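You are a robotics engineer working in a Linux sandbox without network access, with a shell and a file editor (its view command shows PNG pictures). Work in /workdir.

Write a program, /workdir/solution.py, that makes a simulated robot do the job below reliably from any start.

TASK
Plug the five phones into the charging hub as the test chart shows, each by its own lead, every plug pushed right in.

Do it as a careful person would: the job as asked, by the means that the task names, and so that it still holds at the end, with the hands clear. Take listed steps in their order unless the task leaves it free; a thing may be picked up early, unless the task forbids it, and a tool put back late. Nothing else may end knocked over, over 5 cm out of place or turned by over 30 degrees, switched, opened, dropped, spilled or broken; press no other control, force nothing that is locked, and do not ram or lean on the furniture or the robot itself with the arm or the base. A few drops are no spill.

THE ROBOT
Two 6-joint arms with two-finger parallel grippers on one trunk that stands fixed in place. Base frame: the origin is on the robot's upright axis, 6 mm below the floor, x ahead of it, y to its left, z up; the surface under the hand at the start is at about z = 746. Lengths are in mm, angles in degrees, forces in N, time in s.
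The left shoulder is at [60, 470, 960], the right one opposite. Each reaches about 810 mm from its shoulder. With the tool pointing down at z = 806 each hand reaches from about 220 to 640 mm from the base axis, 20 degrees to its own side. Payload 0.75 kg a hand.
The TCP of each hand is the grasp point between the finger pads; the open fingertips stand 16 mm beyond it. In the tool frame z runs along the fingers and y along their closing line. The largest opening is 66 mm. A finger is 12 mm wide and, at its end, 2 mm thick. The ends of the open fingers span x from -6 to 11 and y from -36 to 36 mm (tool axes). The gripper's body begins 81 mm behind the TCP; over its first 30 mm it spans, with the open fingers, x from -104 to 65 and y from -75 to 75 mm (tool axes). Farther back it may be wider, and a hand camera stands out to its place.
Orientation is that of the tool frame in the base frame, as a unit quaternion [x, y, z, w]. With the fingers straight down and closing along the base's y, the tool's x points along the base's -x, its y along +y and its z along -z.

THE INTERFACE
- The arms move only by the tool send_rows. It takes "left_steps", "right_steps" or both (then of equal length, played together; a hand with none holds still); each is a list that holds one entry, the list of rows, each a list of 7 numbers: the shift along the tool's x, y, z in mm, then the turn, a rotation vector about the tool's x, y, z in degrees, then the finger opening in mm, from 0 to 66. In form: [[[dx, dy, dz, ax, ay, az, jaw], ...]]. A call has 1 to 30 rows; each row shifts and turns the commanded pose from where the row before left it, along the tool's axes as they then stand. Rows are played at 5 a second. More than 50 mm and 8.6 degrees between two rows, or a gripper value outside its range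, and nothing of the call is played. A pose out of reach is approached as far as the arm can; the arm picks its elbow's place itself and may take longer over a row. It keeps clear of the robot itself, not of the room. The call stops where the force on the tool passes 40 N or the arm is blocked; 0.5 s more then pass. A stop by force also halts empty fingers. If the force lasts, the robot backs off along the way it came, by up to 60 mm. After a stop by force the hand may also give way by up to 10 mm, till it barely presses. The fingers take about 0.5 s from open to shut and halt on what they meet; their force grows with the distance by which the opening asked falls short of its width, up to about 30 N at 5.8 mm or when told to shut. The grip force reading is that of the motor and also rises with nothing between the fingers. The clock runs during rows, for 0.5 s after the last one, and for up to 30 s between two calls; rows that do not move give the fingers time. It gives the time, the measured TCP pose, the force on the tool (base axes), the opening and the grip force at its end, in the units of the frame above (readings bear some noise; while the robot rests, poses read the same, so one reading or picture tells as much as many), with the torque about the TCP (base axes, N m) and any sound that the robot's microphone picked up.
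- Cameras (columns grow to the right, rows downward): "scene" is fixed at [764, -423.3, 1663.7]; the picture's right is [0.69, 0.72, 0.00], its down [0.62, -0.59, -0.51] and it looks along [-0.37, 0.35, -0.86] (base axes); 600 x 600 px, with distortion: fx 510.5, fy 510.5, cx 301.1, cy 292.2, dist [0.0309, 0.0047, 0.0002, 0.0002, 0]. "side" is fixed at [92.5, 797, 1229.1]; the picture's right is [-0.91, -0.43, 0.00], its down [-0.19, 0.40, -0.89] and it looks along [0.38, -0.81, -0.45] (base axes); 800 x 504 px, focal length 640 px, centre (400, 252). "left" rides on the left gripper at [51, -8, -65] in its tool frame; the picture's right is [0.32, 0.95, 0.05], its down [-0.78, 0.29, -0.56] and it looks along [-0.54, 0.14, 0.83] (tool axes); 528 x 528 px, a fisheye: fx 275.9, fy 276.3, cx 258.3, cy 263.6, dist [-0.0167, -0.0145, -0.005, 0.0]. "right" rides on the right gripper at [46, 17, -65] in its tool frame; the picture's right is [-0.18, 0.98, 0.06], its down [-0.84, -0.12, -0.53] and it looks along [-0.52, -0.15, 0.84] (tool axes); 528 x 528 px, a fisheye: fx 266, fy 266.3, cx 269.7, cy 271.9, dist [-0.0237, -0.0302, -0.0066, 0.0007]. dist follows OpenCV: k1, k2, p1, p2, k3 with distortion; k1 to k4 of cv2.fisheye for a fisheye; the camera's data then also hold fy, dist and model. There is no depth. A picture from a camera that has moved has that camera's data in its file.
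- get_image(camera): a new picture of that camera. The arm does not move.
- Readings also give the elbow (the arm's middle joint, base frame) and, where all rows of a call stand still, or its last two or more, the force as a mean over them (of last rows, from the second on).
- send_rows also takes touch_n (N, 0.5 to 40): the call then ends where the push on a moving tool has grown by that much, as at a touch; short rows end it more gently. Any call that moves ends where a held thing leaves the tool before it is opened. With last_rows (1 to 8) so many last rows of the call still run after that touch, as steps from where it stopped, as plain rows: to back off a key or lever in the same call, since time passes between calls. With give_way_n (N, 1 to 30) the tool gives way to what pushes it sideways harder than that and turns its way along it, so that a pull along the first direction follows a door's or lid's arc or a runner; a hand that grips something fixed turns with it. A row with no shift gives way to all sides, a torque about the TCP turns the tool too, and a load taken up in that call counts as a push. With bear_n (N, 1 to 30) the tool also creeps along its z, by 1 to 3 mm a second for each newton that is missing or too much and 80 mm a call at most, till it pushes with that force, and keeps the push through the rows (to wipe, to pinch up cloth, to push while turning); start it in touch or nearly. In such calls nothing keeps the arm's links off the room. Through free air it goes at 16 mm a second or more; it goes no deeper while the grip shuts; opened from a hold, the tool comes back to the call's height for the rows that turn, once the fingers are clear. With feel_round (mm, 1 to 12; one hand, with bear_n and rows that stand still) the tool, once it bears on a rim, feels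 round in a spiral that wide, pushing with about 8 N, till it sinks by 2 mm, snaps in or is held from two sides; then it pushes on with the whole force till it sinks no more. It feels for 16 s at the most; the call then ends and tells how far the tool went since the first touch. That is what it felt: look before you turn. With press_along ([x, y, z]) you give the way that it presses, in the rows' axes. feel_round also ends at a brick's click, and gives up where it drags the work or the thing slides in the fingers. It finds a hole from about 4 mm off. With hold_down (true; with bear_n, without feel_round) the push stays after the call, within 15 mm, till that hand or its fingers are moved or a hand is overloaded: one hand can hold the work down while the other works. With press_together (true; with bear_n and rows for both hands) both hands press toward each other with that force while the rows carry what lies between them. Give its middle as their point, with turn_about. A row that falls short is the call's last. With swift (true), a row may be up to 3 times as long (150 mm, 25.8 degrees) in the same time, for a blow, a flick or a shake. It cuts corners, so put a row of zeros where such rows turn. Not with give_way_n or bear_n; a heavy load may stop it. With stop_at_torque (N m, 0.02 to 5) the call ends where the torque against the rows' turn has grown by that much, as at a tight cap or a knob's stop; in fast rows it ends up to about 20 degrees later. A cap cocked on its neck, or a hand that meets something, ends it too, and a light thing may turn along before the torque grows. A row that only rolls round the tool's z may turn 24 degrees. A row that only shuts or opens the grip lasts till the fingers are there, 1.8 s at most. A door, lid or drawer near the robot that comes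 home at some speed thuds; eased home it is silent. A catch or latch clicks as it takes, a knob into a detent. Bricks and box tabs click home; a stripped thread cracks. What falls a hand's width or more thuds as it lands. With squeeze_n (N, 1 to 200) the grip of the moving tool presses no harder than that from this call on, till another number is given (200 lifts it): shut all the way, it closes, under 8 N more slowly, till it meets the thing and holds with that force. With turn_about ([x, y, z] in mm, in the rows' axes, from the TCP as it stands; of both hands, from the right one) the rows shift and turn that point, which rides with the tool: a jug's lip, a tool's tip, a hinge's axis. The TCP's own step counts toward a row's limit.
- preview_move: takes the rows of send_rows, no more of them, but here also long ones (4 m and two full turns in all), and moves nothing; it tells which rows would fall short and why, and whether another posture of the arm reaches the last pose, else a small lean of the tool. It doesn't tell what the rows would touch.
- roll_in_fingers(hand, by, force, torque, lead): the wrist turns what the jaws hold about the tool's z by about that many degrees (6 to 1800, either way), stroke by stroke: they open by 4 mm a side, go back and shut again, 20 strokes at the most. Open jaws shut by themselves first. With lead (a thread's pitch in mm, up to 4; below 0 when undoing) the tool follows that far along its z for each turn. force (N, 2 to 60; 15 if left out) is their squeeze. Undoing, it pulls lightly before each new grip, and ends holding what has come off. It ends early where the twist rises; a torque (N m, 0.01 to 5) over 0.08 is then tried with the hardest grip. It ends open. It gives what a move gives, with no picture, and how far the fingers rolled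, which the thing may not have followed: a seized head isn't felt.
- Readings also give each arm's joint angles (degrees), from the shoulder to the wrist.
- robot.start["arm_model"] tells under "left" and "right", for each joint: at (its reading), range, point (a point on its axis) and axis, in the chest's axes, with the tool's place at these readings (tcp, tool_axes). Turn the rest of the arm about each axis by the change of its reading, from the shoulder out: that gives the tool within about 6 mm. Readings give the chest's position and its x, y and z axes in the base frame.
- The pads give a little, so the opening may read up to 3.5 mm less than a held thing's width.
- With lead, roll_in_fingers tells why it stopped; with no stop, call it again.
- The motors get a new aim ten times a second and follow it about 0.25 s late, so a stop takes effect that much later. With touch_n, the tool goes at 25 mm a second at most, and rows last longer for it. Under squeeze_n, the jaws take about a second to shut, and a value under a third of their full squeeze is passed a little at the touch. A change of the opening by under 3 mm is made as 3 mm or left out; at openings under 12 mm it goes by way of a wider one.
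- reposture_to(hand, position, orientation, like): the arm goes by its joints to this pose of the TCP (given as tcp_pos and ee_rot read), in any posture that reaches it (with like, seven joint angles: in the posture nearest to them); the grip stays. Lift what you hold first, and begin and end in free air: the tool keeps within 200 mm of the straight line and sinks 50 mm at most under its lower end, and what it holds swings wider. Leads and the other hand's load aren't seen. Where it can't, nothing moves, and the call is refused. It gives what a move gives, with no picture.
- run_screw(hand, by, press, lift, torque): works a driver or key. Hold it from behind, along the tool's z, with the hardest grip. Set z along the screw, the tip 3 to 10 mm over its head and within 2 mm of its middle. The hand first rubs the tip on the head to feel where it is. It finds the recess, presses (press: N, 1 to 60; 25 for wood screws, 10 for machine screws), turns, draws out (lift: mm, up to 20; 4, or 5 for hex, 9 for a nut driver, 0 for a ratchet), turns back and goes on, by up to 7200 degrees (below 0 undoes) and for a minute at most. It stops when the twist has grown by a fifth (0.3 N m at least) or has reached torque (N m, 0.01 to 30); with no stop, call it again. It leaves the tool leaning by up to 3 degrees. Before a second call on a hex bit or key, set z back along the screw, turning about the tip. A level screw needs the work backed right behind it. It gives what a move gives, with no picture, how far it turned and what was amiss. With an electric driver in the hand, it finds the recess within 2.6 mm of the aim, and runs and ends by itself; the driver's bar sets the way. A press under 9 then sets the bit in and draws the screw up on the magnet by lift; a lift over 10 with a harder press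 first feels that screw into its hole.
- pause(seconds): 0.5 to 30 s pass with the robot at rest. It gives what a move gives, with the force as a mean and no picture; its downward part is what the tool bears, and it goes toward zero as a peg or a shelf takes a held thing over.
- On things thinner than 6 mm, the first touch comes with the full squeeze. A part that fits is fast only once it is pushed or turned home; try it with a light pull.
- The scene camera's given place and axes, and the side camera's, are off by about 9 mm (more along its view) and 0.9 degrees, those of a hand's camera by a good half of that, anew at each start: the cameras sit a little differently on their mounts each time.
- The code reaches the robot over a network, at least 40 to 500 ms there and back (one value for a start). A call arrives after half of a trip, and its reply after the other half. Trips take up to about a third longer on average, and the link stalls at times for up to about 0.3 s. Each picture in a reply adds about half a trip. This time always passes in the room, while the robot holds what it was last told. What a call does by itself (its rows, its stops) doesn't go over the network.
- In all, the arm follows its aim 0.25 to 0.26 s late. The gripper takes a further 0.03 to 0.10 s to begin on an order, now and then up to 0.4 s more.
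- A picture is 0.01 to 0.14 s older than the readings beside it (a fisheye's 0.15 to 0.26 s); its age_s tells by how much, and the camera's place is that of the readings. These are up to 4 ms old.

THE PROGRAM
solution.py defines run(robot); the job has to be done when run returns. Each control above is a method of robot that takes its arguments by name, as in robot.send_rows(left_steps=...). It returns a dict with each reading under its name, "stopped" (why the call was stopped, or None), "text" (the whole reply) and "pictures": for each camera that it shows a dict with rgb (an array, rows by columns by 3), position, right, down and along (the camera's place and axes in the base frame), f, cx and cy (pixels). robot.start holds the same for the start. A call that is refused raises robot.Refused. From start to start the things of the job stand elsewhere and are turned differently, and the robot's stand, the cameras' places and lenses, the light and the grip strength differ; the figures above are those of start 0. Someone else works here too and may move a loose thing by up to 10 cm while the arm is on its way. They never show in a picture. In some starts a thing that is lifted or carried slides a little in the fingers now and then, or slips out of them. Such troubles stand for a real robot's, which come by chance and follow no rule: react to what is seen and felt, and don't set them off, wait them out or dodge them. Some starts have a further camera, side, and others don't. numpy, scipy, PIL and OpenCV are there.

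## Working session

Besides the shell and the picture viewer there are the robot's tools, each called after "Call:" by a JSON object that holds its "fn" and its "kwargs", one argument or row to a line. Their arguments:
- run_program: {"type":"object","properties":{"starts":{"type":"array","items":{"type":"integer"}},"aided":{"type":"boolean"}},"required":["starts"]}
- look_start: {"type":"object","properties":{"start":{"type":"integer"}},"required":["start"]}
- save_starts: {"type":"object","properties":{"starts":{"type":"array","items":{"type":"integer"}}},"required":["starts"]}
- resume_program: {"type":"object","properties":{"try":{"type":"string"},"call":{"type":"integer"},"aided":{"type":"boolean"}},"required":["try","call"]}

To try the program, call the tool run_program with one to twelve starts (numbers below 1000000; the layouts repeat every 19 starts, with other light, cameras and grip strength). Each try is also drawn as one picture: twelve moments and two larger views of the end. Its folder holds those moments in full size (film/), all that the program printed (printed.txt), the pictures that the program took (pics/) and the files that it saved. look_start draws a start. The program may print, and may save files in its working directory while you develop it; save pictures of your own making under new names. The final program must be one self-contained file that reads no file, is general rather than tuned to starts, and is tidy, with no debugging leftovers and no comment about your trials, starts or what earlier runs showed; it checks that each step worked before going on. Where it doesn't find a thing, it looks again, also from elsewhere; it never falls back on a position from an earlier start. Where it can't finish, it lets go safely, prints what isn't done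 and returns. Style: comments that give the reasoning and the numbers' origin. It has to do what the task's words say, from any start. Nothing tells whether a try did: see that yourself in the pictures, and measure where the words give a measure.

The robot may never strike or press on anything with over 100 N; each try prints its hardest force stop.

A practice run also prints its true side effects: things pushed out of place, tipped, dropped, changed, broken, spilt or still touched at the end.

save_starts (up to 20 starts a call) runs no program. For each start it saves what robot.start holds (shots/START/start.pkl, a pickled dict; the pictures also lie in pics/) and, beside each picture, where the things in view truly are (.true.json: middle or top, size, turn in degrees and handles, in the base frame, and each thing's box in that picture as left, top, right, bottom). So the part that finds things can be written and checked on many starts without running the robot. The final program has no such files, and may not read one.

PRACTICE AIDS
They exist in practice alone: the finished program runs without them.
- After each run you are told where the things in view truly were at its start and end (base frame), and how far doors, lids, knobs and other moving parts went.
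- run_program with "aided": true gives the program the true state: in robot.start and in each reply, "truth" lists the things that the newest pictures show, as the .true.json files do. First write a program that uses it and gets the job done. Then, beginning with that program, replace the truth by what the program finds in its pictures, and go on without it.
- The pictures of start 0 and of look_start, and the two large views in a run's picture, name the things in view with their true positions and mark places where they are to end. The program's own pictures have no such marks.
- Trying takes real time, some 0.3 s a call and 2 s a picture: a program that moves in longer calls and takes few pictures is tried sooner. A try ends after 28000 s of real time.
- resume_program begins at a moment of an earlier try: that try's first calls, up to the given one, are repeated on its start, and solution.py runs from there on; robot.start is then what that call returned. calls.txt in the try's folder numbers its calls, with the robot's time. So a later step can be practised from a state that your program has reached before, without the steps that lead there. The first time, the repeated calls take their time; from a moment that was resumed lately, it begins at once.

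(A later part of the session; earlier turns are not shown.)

```bash
cd /workdir && sed -n '400,980p' solution.py
```

```text
    def look(self):
        return View(self, self.robot.get_image(camera=self.side)["pictures"][self.side])


# ---------------------------------------------------------------- pictures and self-calibration

def picture_pose(picture):
    axes = np.array([picture["right"], picture["down"], picture["along"]], float).T
    return np.array(picture["position"], float), Rotation.from_matrix(axes).as_matrix()


class Lens:
    """A hand camera's fisheye."""

    FIELD = 1.02        # radians off the axis that the round picture still covers

    def __init__(self, picture):
        self.given = np.array([picture["f"], picture.get("fy", picture["f"]), picture["cx"], picture["cy"]], float)
        self.k = np.array(picture["dist"], float)
        self.size = picture["rgb"].shape[1::-1]
        self.angles = np.linspace(0, 1.3, 1300)
        self.radii = self.bend(self.angles)
        self.wood = self.white = None       # how this camera shows the bench and white things
        self.correct(np.zeros(3))
        columns, rows = np.meshgrid(np.arange(self.size[0]), np.arange(self.size[1]))
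        self.pixels = np.stack([columns, rows], -1).astype(np.float32)
        inside = (np.linalg.norm(self.pixels - self.c, axis=-1) < 0.505 * self.size[0])
        self.inside = inside & (self.rays(self.pixels)[..., 2] > np.cos(self.FIELD))

    def correct(self, errors):
        self.f, self.c = self.given[:2] * (1 + errors[0]), self.given[2:] + errors[1:]

    def bend(self, angle):
        a2, k = angle * angle, self.k
        return angle * (1 + a2 * (k[0] + a2 * (k[1] + a2 * (k[2] + a2 * k[3]))))

    def project(self, points):
        across = np.hypot(points[..., 0], points[..., 1]) + 1e-9
        angle = np.arctan2(across, points[..., 2])
        radius = np.where(angle < 1.3, self.bend(angle), 3.0)       # far off the picture where the model ends
        return points[..., :2] * (radius / across)[..., None] * self.f + self.c

    def rays(self, pixels):
        flat = (pixels - self.c) / self.f
        radius = np.hypot(flat[..., 0], flat[..., 1]) + 1e-12
        angle = np.interp(radius, self.radii, self.angles)
        return np.concatenate([flat * (np.sin(angle) / radius)[..., None], np.cos(angle)[..., None]], -1)


def chroma(rgb):
    """Colour without brightness: logs of red over green and blue over green."""
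    logs = np.log(rgb + 12.0)
    return np.stack([logs[..., 0] - logs[..., 1], logs[..., 2] - logs[..., 1]], -1)


class View:
    """A picture from a hand, with the joint angles at which it was taken."""

    def __init__(self, arm, picture):
        self.chain, self.lens, self.side = arm.chain, arm.lens, arm.side
        self.rgb, self.width = np.asarray(picture["rgb"]), arm.width
        # The picture's pose has more digits than the joint readings.
        eye, axes = picture_pose(picture)
        tool = axes @ self.chain.given_mount[1].T
        q = self.chain.solve(eye - tool @ self.chain.given_mount[0], tool, arm.q)
        self.q = arm.q if q is None else q
        self.slack = np.zeros(6)        # what calibration leaves over at this posture, per joint
        self.place()

    def place(self):
        self.tcp, self.tool = self.chain.true_pose(self.q + self.slack)
        shift, axes = self.chain.mount()
        self.eye, self.axes = self.tcp + self.tool @ shift, self.tool @ axes

    def project(self, points):
        return self.lens.project((points - self.eye) @ self.axes)

    def rays(self, pixels):
        return self.lens.rays(pixels) @ self.axes.T

    def on_level(self, pixels, z):
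        rays = self.rays(pixels)
        return self.eye + rays * ((z - self.eye[2]) / np.minimum(rays[..., 2:], -0.02))

    def sample(self, image, points):
        return cv2.remap(image, self.project(points).astype(np.float32), None, cv2.INTER_LINEAR)

    def unblocked(self, margin=4):
        """Mask of the pixels that show the room and not the hand's own fingers."""
        mask = self.lens.inside.astype(np.uint8)
        eye, axes = self.chain.mount()
        shares = np.linspace(0, 1, 12)[:, None, None]
        for finger in on_both_fingers(FINGER, self.width):
            corners = (finger - eye) @ axes
            flat = corners[:, :2] / np.maximum(corners[:, 2:], 1.0)
            hull = cv2.convexHull(flat.astype(np.float32))[:, 0]
            hull = unit(np.c_[hull, np.ones(len(hull))])
            outline = (hull + shares * (np.roll(hull, -1, 0) - hull)).transpose(1, 0, 2).reshape(-1, 3)
            cv2.fillPoly(mask, [self.lens.project(outline).round().astype(np.int32)], 0)
        return cv2.erode(mask, np.ones((2 * margin + 1,) * 2))

    def shows(self, point, margin=4):
        return bool(self.sample(self.unblocked(margin), point[None, None])[0, 0])

    def bare_wood(self):
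        """Mask of the pixels that have the bench's colour."""
        rgb = blur(self.rgb.astype(np.float32), 1.5)
        tint, level = chroma(self.lens.wood), self.lens.wood[1]
        off = (chroma(rgb) - tint) / [0.16, 0.12 + 0.25 * abs(tint[1])]
        mask = ((off ** 2).sum(-1) < 1) & (rgb[..., 1] > 0.4 * level) & self.lens.inside
        mask = cv2.morphologyEx(mask.astype(np.uint8), cv2.MORPH_CLOSE, np.ones((2, 2)))
        return cv2.erode(mask, np.ones((7, 7)))


class Bench:
    """Calibrates both arms and cameras on the grain of the bench top.

    A speck seen from two places must come out at one spot of one level plane. Thousands of such matches fix
    the joints' zeros, the cameras' mounts and the bench's height, which takes the readings' errors from
    several degrees down to about a pixel.
    """

    SLACK = np.radians([0.03, 0.03, 0.04, 0.05, 0.05, 0.06])        # scatter of single postures about the fit

    def __init__(self, arms):
        self.chains = [arm.chain for arm in arms]
        self.z = self.first_z = 742.0       # the task's figure, good to about a centimetre; fitted below
        self.views, self.matches = [], {}

    def learn_wood(self, views):
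        """The bench's colour for one camera: the median of what lies on the strip below the hands."""
        found = []
        for view in views:
            spots = view.on_level(view.lens.pixels[::4, ::4], self.z)
            rgb = view.rgb[::4, ::4].astype(np.float32)
            near = np.linalg.norm(spots - view.eye, axis=-1) < 1.4 * (view.eye[2] - self.z)
            found.append(rgb[near & (spots[..., 0] > 260) & view.lens.inside[::4, ::4] & (rgb[..., 0] > 60)])
        found = np.concatenate(found)
        views[0].lens.wood = np.median(found / (found[:, 1:2] + 1), 0) * np.median(found[:, 1] + 1)

    @staticmethod
    def learn_white(views):
        """White for one camera: its palest pixels short of glare, which are paper, labels and numbers."""
        rgb = np.concatenate([view.rgb[::2, ::2].reshape(-1, 3) for view in views])
        rgb = rgb[rgb.max(1) < 250]
        views[0].lens.white = np.median(rgb[rgb.min(1) >= np.percentile(rgb.min(1), 99.7)], 0)

    def add(self, view):
        view.wood = view.bare_wood()
        self.views.append(view)

    def footprint(self, view):
        """Which cells of a 12 mm grid over the bench this view shows as bare wood, and not too obliquely."""
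        x, y = np.meshgrid(np.arange(200, 800, 12.0), np.arange(-620, 620, 12.0))
        spots = np.stack([x, y, np.full_like(x, self.z)], -1)
        steep = np.linalg.norm(spots - view.eye, axis=-1) < 2.2 * (view.eye[2] - self.z)
        return ((view.sample(view.wood, spots) > 0) & steep).ravel().astype(np.float32)

    def match(self, a, b, coarse):
        """Lay view b over view a by way of the bench plane and find what shift is left at the specks."""
        if a.eye[2] < b.eye[2]:
            a, b = b, a                 # work at the resolution of the farther view
        shrink, half, reach = (2, 12, 20) if coarse else (1, 11, 4)
        knots = a.lens.pixels[::4, ::4] + 1.5
        spots = a.on_level(knots, self.z)
        steep = np.ones(knots.shape[:2], bool)
        for view in (a, b):
            steep &= np.linalg.norm(spots - view.eye, axis=-1) < 2.6 * (view.eye[2] - self.z)
        warp = cv2.resize(b.project(spots).astype(np.float32), a.lens.size)
        steep = cv2.resize(steep.astype(np.uint8), a.lens.size)
        closer = (a.eye[2] - self.z) / (b.eye[2] - self.z)
        greys = [np.log(view.rgb[..., :2].sum(-1, dtype=np.float32) + 10) for view in (a, b)]
        greys[1] = cv2.remap(blur(greys[1], 0.4 * closer), warp, None, cv2.INTER_CUBIC)
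        masks = [a.wood * steep, cv2.remap(b.wood, warp, None, cv2.INTER_NEAREST) * steep]
        grain = []
        for k in (0, 1):
            grey, masks[k] = (cv2.resize(image.astype(np.float32), None, fx=1 / shrink, fy=1 / shrink,
                                         interpolation=cv2.INTER_AREA) for image in (greys[k], masks[k]))
            grain.append((masked_blur(grey, masks[k], 0.9) - masked_blur(grey, masks[k], 3.5)) * masks[k])
        usable = (cv2.blur(masks[0] * masks[1], (2 * half + 1,) * 2) > 0.85).astype(np.uint8)
        specks = cv2.goodFeaturesToTrack(grain[0], 50, 0.005, 12 if coarse else 16, mask=usable, blockSize=9)
        if specks is None:
            return
        edge = half + reach
        first, second = (np.pad(image, edge) for image in grain)
        pairs = []
        for x, y in specks[:, 0].astype(int):
            patch = first[y + reach:y + reach + 2 * half + 1, x + reach:x + reach + 2 * half + 1]
            best = peak(cv2.matchTemplate(second[y:y + 2 * edge + 1, x:x + 2 * edge + 1], patch, cv2.TM_CCOEFF_NORMED))
            if best and best[1] > 0.55 and best[2] > 0.03:
                pairs.append([x, y, x + best[0][1] - reach, y + best[0][0] - reach])
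        if len(pairs) < 8:
            return
        pairs = (np.array(pairs) + 0.5) * shrink - 0.5
        here, there = a.on_level(pairs[:, :2], self.z), a.on_level(pairs[:, 2:], self.z)
        _, agree = cv2.findHomography(here[:, :2], there[:, :2], cv2.RANSAC, 0.8 * shrink)
        if agree is not None and agree.sum() >= max(8, 0.4 * len(pairs)):
            agree = agree.ravel() > 0
            self.matches.pop((b, a), None)
            self.matches[a, b] = pairs[agree, :2], b.project(there[agree])

    def link(self, views, partners, coarse=False):
        """Match each of the views with those it overlaps most; the other hand's count double, to tie the arms."""
        cover = np.array([self.footprint(view) for view in self.views])
        done = set()
        for view in views:
            shared = cover @ cover[self.views.index(view)]
            for k, other in enumerate(self.views):
                heights = sorted((view.eye[2] - self.z, other.eye[2] - self.z))
                fresh = other is not view and (other, view) not in done and shared[k] > 12
                shared[k] *= fresh * (heights[0] / heights[1]) ** 2 * (1 if other.side == view.side else 2)
            for k in np.argsort(-shared)[:partners]:
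                if shared[k] > 0:
                    done.add((view, self.views[k]))
                    self.match(view, self.views[k], coarse)

    def spot_slopes(self, view, pixels):
        """Where pixels meet the bench, and how that moves with the camera's place, turn and lens."""
        spots = view.on_level(np.stack([pixels, pixels + [0.01, 0], pixels + [0, 0.01]]), self.z)
        arm = spots[0] - view.eye
        slide = np.zeros((len(pixels), 2, 3))
        slide[:, 0, 0] = slide[:, 1, 1] = 1
        slide[:, :, 2] = -arm[:, :2] / arm[:, 2:]
        per_pixel = (spots[1:, :, :2] - spots[0, :, :2]).transpose(1, 2, 0) / 0.01
        zoom = -per_pixel @ (pixels - view.lens.c)[..., None]
        return spots[0, :, :2], np.concatenate([slide, cross(arm[:, None], slide), zoom, -per_pixel], 2)

    @staticmethod
    def camera_slopes(view):
        """How a view's place, turn and lens move with its arm's errors."""
        slopes = np.zeros((9, len(ERROR_SPREAD)))
        slopes[:6, ZEROS] = view.chain.jacobian(view.q + view.chain.errors[ZEROS], view.eye)
        slopes[:6, FLEX] = slopes[:6, ZEROS] * view.chain.weight(view.q)
        slopes[:3, MOUNT_SHIFT] = slopes[3:6, MOUNT_TURN] = view.tool
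        slopes[:3, BASE_SHIFT] = slopes[6:, LENS] = np.eye(3)
        slopes[:3, BASE_TILT] = cross(np.eye(3)[:2], view.eye - view.chain.points[1]).T
        slopes[3:5, BASE_TILT] = np.eye(2)
        return slopes

    def adjust(self, tolerances):
        """Gauss-Newton on all matches; each tolerance (pixels) is one round's scale for discounting bad ones."""
        size, count = len(ERROR_SPREAD), len(self.views)
        shared = 2 * size + 1
        slot = {view: np.arange(9 * k, 9 * k + 9) for k, view in enumerate(self.views)}
        for tolerance in tolerances:
            H, g, misses = np.zeros((9 * count, 9 * count)), np.zeros(9 * count), []
            for (a, b), (in_a, in_b) in self.matches.items():
                (here, Ja), (there, Jb) = self.spot_slopes(a, in_a), self.spot_slopes(b, in_b)
                miss = here - there
                Ja[:, :, 2] -= miss / (a.eye[2] - self.z)       # a miss is an angle: shrinking the scene is no gain
                pixel = np.linalg.norm(Ja[:, :, 7:], axis=(1, 2)) / np.sqrt(2)
                misses.append(np.linalg.norm(miss, axis=1) / pixel)
                weight = 1 / (1 + (misses[-1] / tolerance) ** 2) / (max(tolerance, 0.35) * pixel) ** 2
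                J = np.concatenate([Ja, -Jb], 2)
                weighted, index = (J * weight[:, None, None]).reshape(-1, 18), np.r_[slot[a], slot[b]]
                H[np.ix_(index, index)] += weighted.T @ J.reshape(-1, 18)
                g[index] += weighted.T @ miss.ravel()
            G = np.zeros((9 * count, shared + 6 * count))
            for k, view in enumerate(self.views):
                first, slopes = self.chains.index(view.chain) * size, self.camera_slopes(view)
                G[slot[view], first:first + size] = slopes
                G[slot[view], shared + 6 * k:shared + 6 * k + 6] = slopes[:, ZEROS]
                G[9 * k + 2, shared - 1] = -1
            slack = np.concatenate([view.slack for view in self.views])
            x = np.r_[self.chains[0].errors, self.chains[1].errors, self.z - self.first_z, slack]
            prior = np.r_[ERROR_SPREAD, ERROR_SPREAD, 15.0, np.hypot(np.tile(self.SLACK, count), slack / 3)] ** -2
            H, g = G.T @ H @ G + np.diag(prior), G.T @ g + prior * x
            x -= np.linalg.solve(H, g)
            self.chains[0].errors, self.chains[1].errors = x[:size], x[size:2 * size]
            self.z = self.first_z + x[shared - 1]
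            for view, own in zip(self.views, x[shared:].reshape(-1, 6)):
                view.slack = own
                view.lens.correct(view.chain.errors[LENS])
                view.place()
        return np.median(np.concatenate(misses)) if misses else np.inf

    def calibrate(self):
        """From errors of some degrees: neighbouring views first, as they differ least, then all, then finely."""
        for chain in self.chains:
< truncated lines 280-293 >
...in slightly different sizes. Their parts and plugs are to scale, so all their measures
# here, taken from rectified pictures, hold for ports that stand PITCH apart.
PITCH = {"wide": 55.7, "slim": 84.5}
PORT_SIZE = {"wide": np.array([15.4, 7.6]), "slim": np.array([11.4, 5.2])}      # outside the metal rim
RIM = 1.15
PLAIN = 0.55        # an empty port explains about 0.9 of the picture there, other things under 0.5


def ticks(half, step):
    """Even steps through 0 that reach about `half` to either side."""
    return np.arange(-round(half / step), round(half / step) + 1) * step


def plane_grid(centre, across, up, half_width, half_height, step):
    """Points of a picture-like grid on a plane: columns run along `across`, rows against `up`."""
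    return centre + ticks(half_width, step)[None, :, None] * across - ticks(half_height, step)[:, None, None] * up


def soft_box(size, half, step, sigma):
    """A blurred rectangle on the same kind of grid."""
    x, y = (ticks(h, step) for h in half)
    x, y = (special.ndtr((t + s / 2) / w) - special.ndtr((t - s / 2) / w) for t, s, w in zip((x, y), size, sigma))
    return np.outer(y, x).astype(np.float32)


class Port:
    """A socket in an upright face; a plug goes in along `axes[:, 0]`."""

    def __init__(self, name, kind, scale, centre, yaw):
        self.name, self.kind, self.scale, self.centre, self.yaw = name, kind, scale, centre, yaw
        self.sightings, self.doubtful, self.filled = [], False, False

    @property
    def axes(self):
        return heading(self.yaw)

    def sight(self, view, reach):
        """Pixel of the port's middle in a view and the share of the picture there that rim and hole explain."""
        step, size = 0.2, self.scale * PORT_SIZE[self.kind]
        line = (self.centre - view.eye) @ self.axes
        distance = np.linalg.norm(line)
        if line[0] < 0.35 * distance:
            return None, 0.0
        # About a pixel of blur, stretched where the face is seen at a slant.
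        sigma = 0.85 * distance / view.lens.f[0] * np.hypot(line[0], line[1:]) / line[0]
        half = size / 2 + [2.5, 1.2]
        hole = soft_box(size - 2 * RIM, half, step, sigma)
        rim = soft_box(size, half, step, sigma) - hole
        patterns = np.linalg.qr(np.c_[np.ones(hole.size), hole.ravel(), rim.ravel()])[0].T[1:]
        points = plane_grid(self.centre, -self.axes[:, 1], UP, *(half + reach), step)
        patch = np.sqrt(view.sample(view.rgb.astype(np.float32), points))

        def slide(image, pattern):
            return cv2.matchTemplate(image, pattern.reshape(hole.shape).astype(np.float32), cv2.TM_CCORR)

        explained, total, ones = 0.0, 0.02 * hole.size, np.ones_like(hole)
        for channel in cv2.split(patch - patch.mean((0, 1))):
            explained += sum(slide(channel, pattern) ** 2 for pattern in patterns)
            total += slide(channel ** 2, ones) - slide(channel, ones) ** 2 / hole.size
        bright_rim = slide(patch[..., 2].copy(), rim / rim.sum() - hole / hole.sum()) > 0
        best = peak(explained / total * bright_rim)
        if best is None:
            return None, 0.0
        row, column = best[0] + (np.array(hole.shape) - points.shape[:2]) / 2
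        return view.project(self.centre - step * (column * self.axes[:, 1] + row * UP)), best[1]

    def triangulate(self, views, reach):
        """Cross the sight lines; False unless two or more agree and differ enough in direction."""
        near = [view for view in views if np.linalg.norm(view.eye - self.centre) < 230 and view.shows(self.centre, 14)]
        seen = [(view, pixel) for view in near for pixel, share in [self.sight(view, reach)] if share > PLAIN]
        while len(seen) >= 2:
            fit = least_squares(lambda x: np.concatenate([view.project(x) - pixel for view, pixel in seen]),
                                self.centre, loss="soft_l1", f_scale=0.5)
            misses = np.linalg.norm(fit.fun.reshape(-1, 2), axis=1)
            if misses.max() < 0.9:
                lines = unit(np.array([fit.x - view.eye for view, _ in seen]))
                if (lines @ lines.T).min() > np.cos(np.radians(12)):
                    return False
                self.centre, self.sightings = fit.x, [view for view, _ in seen]
                return True
            del seen[misses.argmax()]
        return False


def mosaic(views, points, solids=()):
    """The views blended on a level grid; the nearest and steepest count most. Also gives their weight."""
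    total, weights = np.zeros(points.shape, np.float32), np.zeros(points.shape[:2], np.float32)
    for view in views:
        pixels, line = view.project(points).astype(np.float32), view.eye - points
        weight = (200 * line[..., 2] / (line ** 2).sum(-1)) ** 4
        weight *= cv2.remap(view.unblocked(), pixels, None, cv2.INTER_NEAREST)
        for corners in solids:
            weight *= cv2.resize(1.0 - hidden(points[::4, ::4], view.eye, corners), weight.shape[::-1])
        total += cv2.remap(view.rgb, pixels, None, cv2.INTER_LINEAR) * weight[..., None]
        weights += weight
    return total / (weights[..., None] + 1e-9), weights


def row_of_five(score, least, pitches, axis, slack):
    """Indices of five peaks of a map that follow each other at equal steps, roughly along one of its axes."""
    spots = np.argwhere((score == cv2.dilate(score, np.ones((11, 11)))) & (score > least))
    spots = spots[np.argsort(-score[tuple(spots.T)])[:40]]
    best = None
    for first, last in itertools.permutations(spots, 2):
        along = last - first
        if along[axis] > 2 * abs(along[1 - axis]) and pitches[0] < np.hypot(*along) / 4 < pitches[1]:
            gaps = np.linalg.norm(np.linspace(first, last, 5)[:, None] - spots, axis=-1)
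            chosen = spots[gaps.argmin(1)]
            if gaps.min(1).max() < slack and score[tuple(chosen.T)].min() > least:
                best, least = chosen, score[tuple(chosen.T)].min()
    return best


class Chart:
    """The card that leans behind the rack; its frame is at the middle one of its five phone icons."""

    LEAN = np.radians(30)

    def __init__(self, icon, yaw, span=(-145, 310)):
        self.icon, self.yaw, self.span = icon, yaw, span
        self.axes = heading(yaw) @ turn([0, self.LEAN, 0])

    def grid(self, half_width, half_height, step):
        return plane_grid(self.icon, -self.axes[:, 1], self.axes[:, 2], half_width, half_height, step)

    def clearance(self, points):
        x, y, z = ((points - self.icon) @ self.axes).T
        return np.max([-x - 10, self.span[0] - y, y - self.span[1], z - 200], 0).min()


class Station:
    """The hub with the rack of phones and the chart behind it.

    Its frame stands on the bench under the middle port, x into the hub. The sizes here were measured in the
    pictures; they only say where to look and what to keep clear of, as each port is then triangulated.
    """

    HUB_TOP, HUB_PORT_HEIGHT, DIGIT_SETBACK = 39.0, 24.8, 15.0
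    PHONE_SETBACK, PHONE_PORT_HEIGHT = 66.0, 69.2

    def __init__(self, views, bench_z):
        scale = rack = 0.97     # the middle of their range
        for _ in range(2):
            digits = self.find_digits(views, bench_z + scale * self.HUB_TOP)
            along = digits[0] - digits[-1]
            scale = np.linalg.norm(along) / 4 / PITCH["wide"]
        self.yaw = np.arctan2(-along[0], along[1])
        self.origin = np.r_[digits.mean(0)[:2], bench_z] - scale * self.DIGIT_SETBACK * self.axes[:, 0]
        self.hub, self.phones = [], []
        for k in range(5):
            centre = self.at(0, scale * (2 - k) * PITCH["wide"], scale * self.HUB_PORT_HEIGHT)
            self.hub.append(Port(f"hub port {k + 1}", "wide", scale, centre, self.yaw))
            centre = self.at(self.PHONE_SETBACK, rack * (2 - k) * PITCH["slim"], rack * self.PHONE_PORT_HEIGHT)
            self.phones.append(Port(f"phone {k + 1}", "slim", rack, centre, self.yaw))
        self.chart = Chart(self.at(340, 0, 178), self.yaw, span=(-330, 330))        # roughly, until it is read

    @property
    def axes(self):
        return heading(self.yaw)

    def at(self, x, y, z):
        return self.origin + self.axes @ [x, y, z]

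    def local(self, points):
        return (points - self.origin) @ self.axes

    @staticmethod
    def find_digits(views, z):
        """The five numbers on the hub, from the left: white spots on black, in a row at equal steps."""
        step = 2.0
        points = plane_grid(np.array([480.0, 0, z]), np.array([0, -1.0, 0]), np.array([1.0, 0, 0]), 520, 220, step)
        rgb, weight = mosaic(views, points)
        ground = cv2.morphologyEx(rgb.max(-1), cv2.MORPH_OPEN, np.ones((9, 9)))
        ground = cv2.dilate(ground, np.ones((9, 9)))
        white = rgb.min(-1)
        score = (blur(white, 2.0) - blur(white, 6.0)) * (ground < 0.6 * np.median(rgb[weight > 0].max(-1)))
        row = row_of_five(score, 5.0, (44 / step, 66 / step), axis=1, slack=3.2)
        if row is None:
            raise Trouble("the hub was not found")
        return points[row[:, 0], row[:, 1]]

    def settle(self):
        """Take the frame from the triangulated ports, and move the ports not seen yet into line with them."""
        for row in (self.hub, self.phones):
            known = [k for k in range(5) if row[k].sightings]
            if len(known) >= 2:
                step, first = np.polyfit(known, [row[k].centre for k in known], 1)
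                for k, port in enumerate(row):
                    port.yaw, port.scale = np.arctan2(step[0], -step[1]), np.linalg.norm(step) / PITCH[port.kind]
                    if k not in known:
                        port.centre = first + k * step
        self.yaw = self.hub[2].yaw
        self.origin[:2] = self.hub[2].centre[:2]

    def boxes(self):
        """Opposite corners of the hub, the rack and each seated plug, from the spacing and height of the ports."""
        ports = self.hub + self.phones
        centres = self.local(np.array([port.centre for port in ports]))
        (_, y, z), pitch = centres[2], (centres[0, 1] - centres[4, 1]) / 4
        hub = [0, y - 2.5 * pitch, 0], [0.95 * pitch, y + 2.5 * pitch, 1.58 * z]
        (x, y, z), pitch = centres[7], (centres[5, 1] - centres[9, 1]) / 4
        rack = [x - 4, y - 2.56 * pitch, 0], [x + 1.85 * pitch, y + 2.56 * pitch, z + 8]
        return np.array([hub, rack, *centres[[port.filled for port in ports], None] + [[-40, -11, -6], [0, 11, 6]]])

    def solids(self):
        return [self.origin + ((low + high) / 2 + CORNERS * (high - low)) @ self.axes.T for low, high in self.boxes()]

    def clearance(self, points):
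        """Least distance of the points from hub, rack, seated plugs and chart."""
        local, (low, high) = self.local(points).T[:, None], self.boxes().transpose(1, 2, 0)[..., None]
        return min(self.chart.clearance(points), np.maximum(low - local, local - high).max(0).min())


# ---------------------------------------------------------------- the chart

# The colours in use, as shares of white in a picture.
LEAD_COLOURS = {"red": (0.85, 0.25, 0.23), "white": (0.95, 0.95, 0.95), "blue": (0.25, 0.42, 0.8),
                "yellow": (0.98, 0.85, 0.22), "grey": (0.6, 0.62, 0.65)}
PHONE_COLOURS = {"black": (0.2, 0.2, 0.22), "pink": (0.95, 0.55, 0.72), "purple": (0.5, 0.3, 0.72),
                 "green": (0.22, 0.65, 0.32), "orange": (0.98, 0.52, 0.15)}


def name_colours(seen, palette):
    """A different name for each of five colours, or None if they do not look like the palette's.

    Only the pattern of the five counts, so brightness, colour cast and blur drop out.
    """
    def pattern(colours):
        colours = colours - 0.6 * colours.mean(1, keepdims=True)        # shading alters brightness most
        colours = colours - colours.mean(0)
        return colours / (np.linalg.norm(colours) + 1e-9)

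    likeness = pattern(np.array(seen)) @ pattern(np.array(list(palette.values()))).T
    rows, order = linear_sum_assignment(-likeness)
    return [list(palette)[k] for k in order] if likeness[rows, order].sum() > 0.85 else None


def read_phone_colours(station):
    """From the phones' ends on both sides of their ports."""
    seen = []
    for port in station.phones:
        spots = port.centre + np.outer([-18, -15, -12, 12, 15, 18], port.axes[:, 1])
        seen.append(np.median([view.sample(view.rgb, spots[None])[0] for view in port.sightings], (0, 1)))
    return name_colours(seen, PHONE_COLOURS)


def read_chart(view, chart):
    """(lead colour, phone colour) for ports 1 to 5, and where the middle icon is; None if not all is in view.

    The lines are 45 mm apart; in each, a bar of the lead's colour ends at a dark icon with a rim of the
    phone's colour.
    """
    points = chart.grid(320, 180, 1.0)
    rgb = view.sample(view.rgb.astype(np.float32), points)
    free = cv2.erode(view.sample(view.unblocked(1), points), np.ones((35, 67)), anchor=(46, 17), borderValue=0)
    paper = blur(cv2.dilate(blur(rgb, 2.0), np.ones((49, 49))), 8.0) + 1
    rgb = rgb / paper
    solid = cv2.morphologyEx(rgb.min(-1), cv2.MORPH_CLOSE, np.ones((21, 11)))        # lettering and bars vanish
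    solid = cv2.GaussianBlur(solid, (0, 0), sigmaX=6, sigmaY=11)
    darker = np.minimum(np.roll(solid, 24, 1), np.roll(solid, -24, 1)) - solid
    icons = row_of_five(darker * free, 0.15, (35, 56), axis=0, slack=8)
    if icons is None:
        return None
    leads = name_colours([rgb[i + 5:i + 10, j - 42:j - 18].mean((0, 1)) for i, j in icons], LEAD_COLOURS)
    phones = name_colours([rgb[i - 16:i + 1, j - 12:j + 13].mean((0, 1)) for i, j in icons], PHONE_COLOURS)
    if not (leads and phones):
        return None
    return list(zip(leads, phones)), points[tuple(icons[2])]


def locate_chart(first, second, icon, guess):
    """The card's true plane: the one on which two pictures of it agree. `icon` is as read from the second."""
    greys = [blur(view.rgb[..., 1].astype(np.float32), 1.5) for view in (first, second)]
    marks = [(grey - blur(grey, 4.0)) * view.unblocked(10) for grey, view in zip(greys, (first, second))]

    def likeness(chart):
        a, b = (view.sample(mark, chart.grid(130, 90, 3.0)) for mark, view in zip(marks, (first, second)))
        return (a * b).sum() / (np.linalg.norm(a * (b != 0)) * np.linalg.norm(b * (a != 0)) + 1e-9)

    return max((Chart(icon + farther * unit(icon - second.eye), guess.yaw + turned)
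                for farther in range(-60, 61, 4) for turned in np.radians(range(-16, 17, 2))), key=likeness)


# ---------------------------------------------------------------- plugs

# Length, width, height and edge radius of a plug's body, metal nose and strain relief, measured in pictures.
PLUG_PARTS = {"wide": np.array([[26.7, 16.35, 8.6, 1.1], [9.2, 12.4, 4.5, 0.3], [8.2, 5.7, 5.7, 2.85]]),
              "slim": np.array([[23.9, 12.3, 6.7, 1.1], [6.8, 8.6, 2.6, 0.5], [8.2, 5.7, 5.7, 2.85]])}
CABLE = 3.5         # its thickness
```

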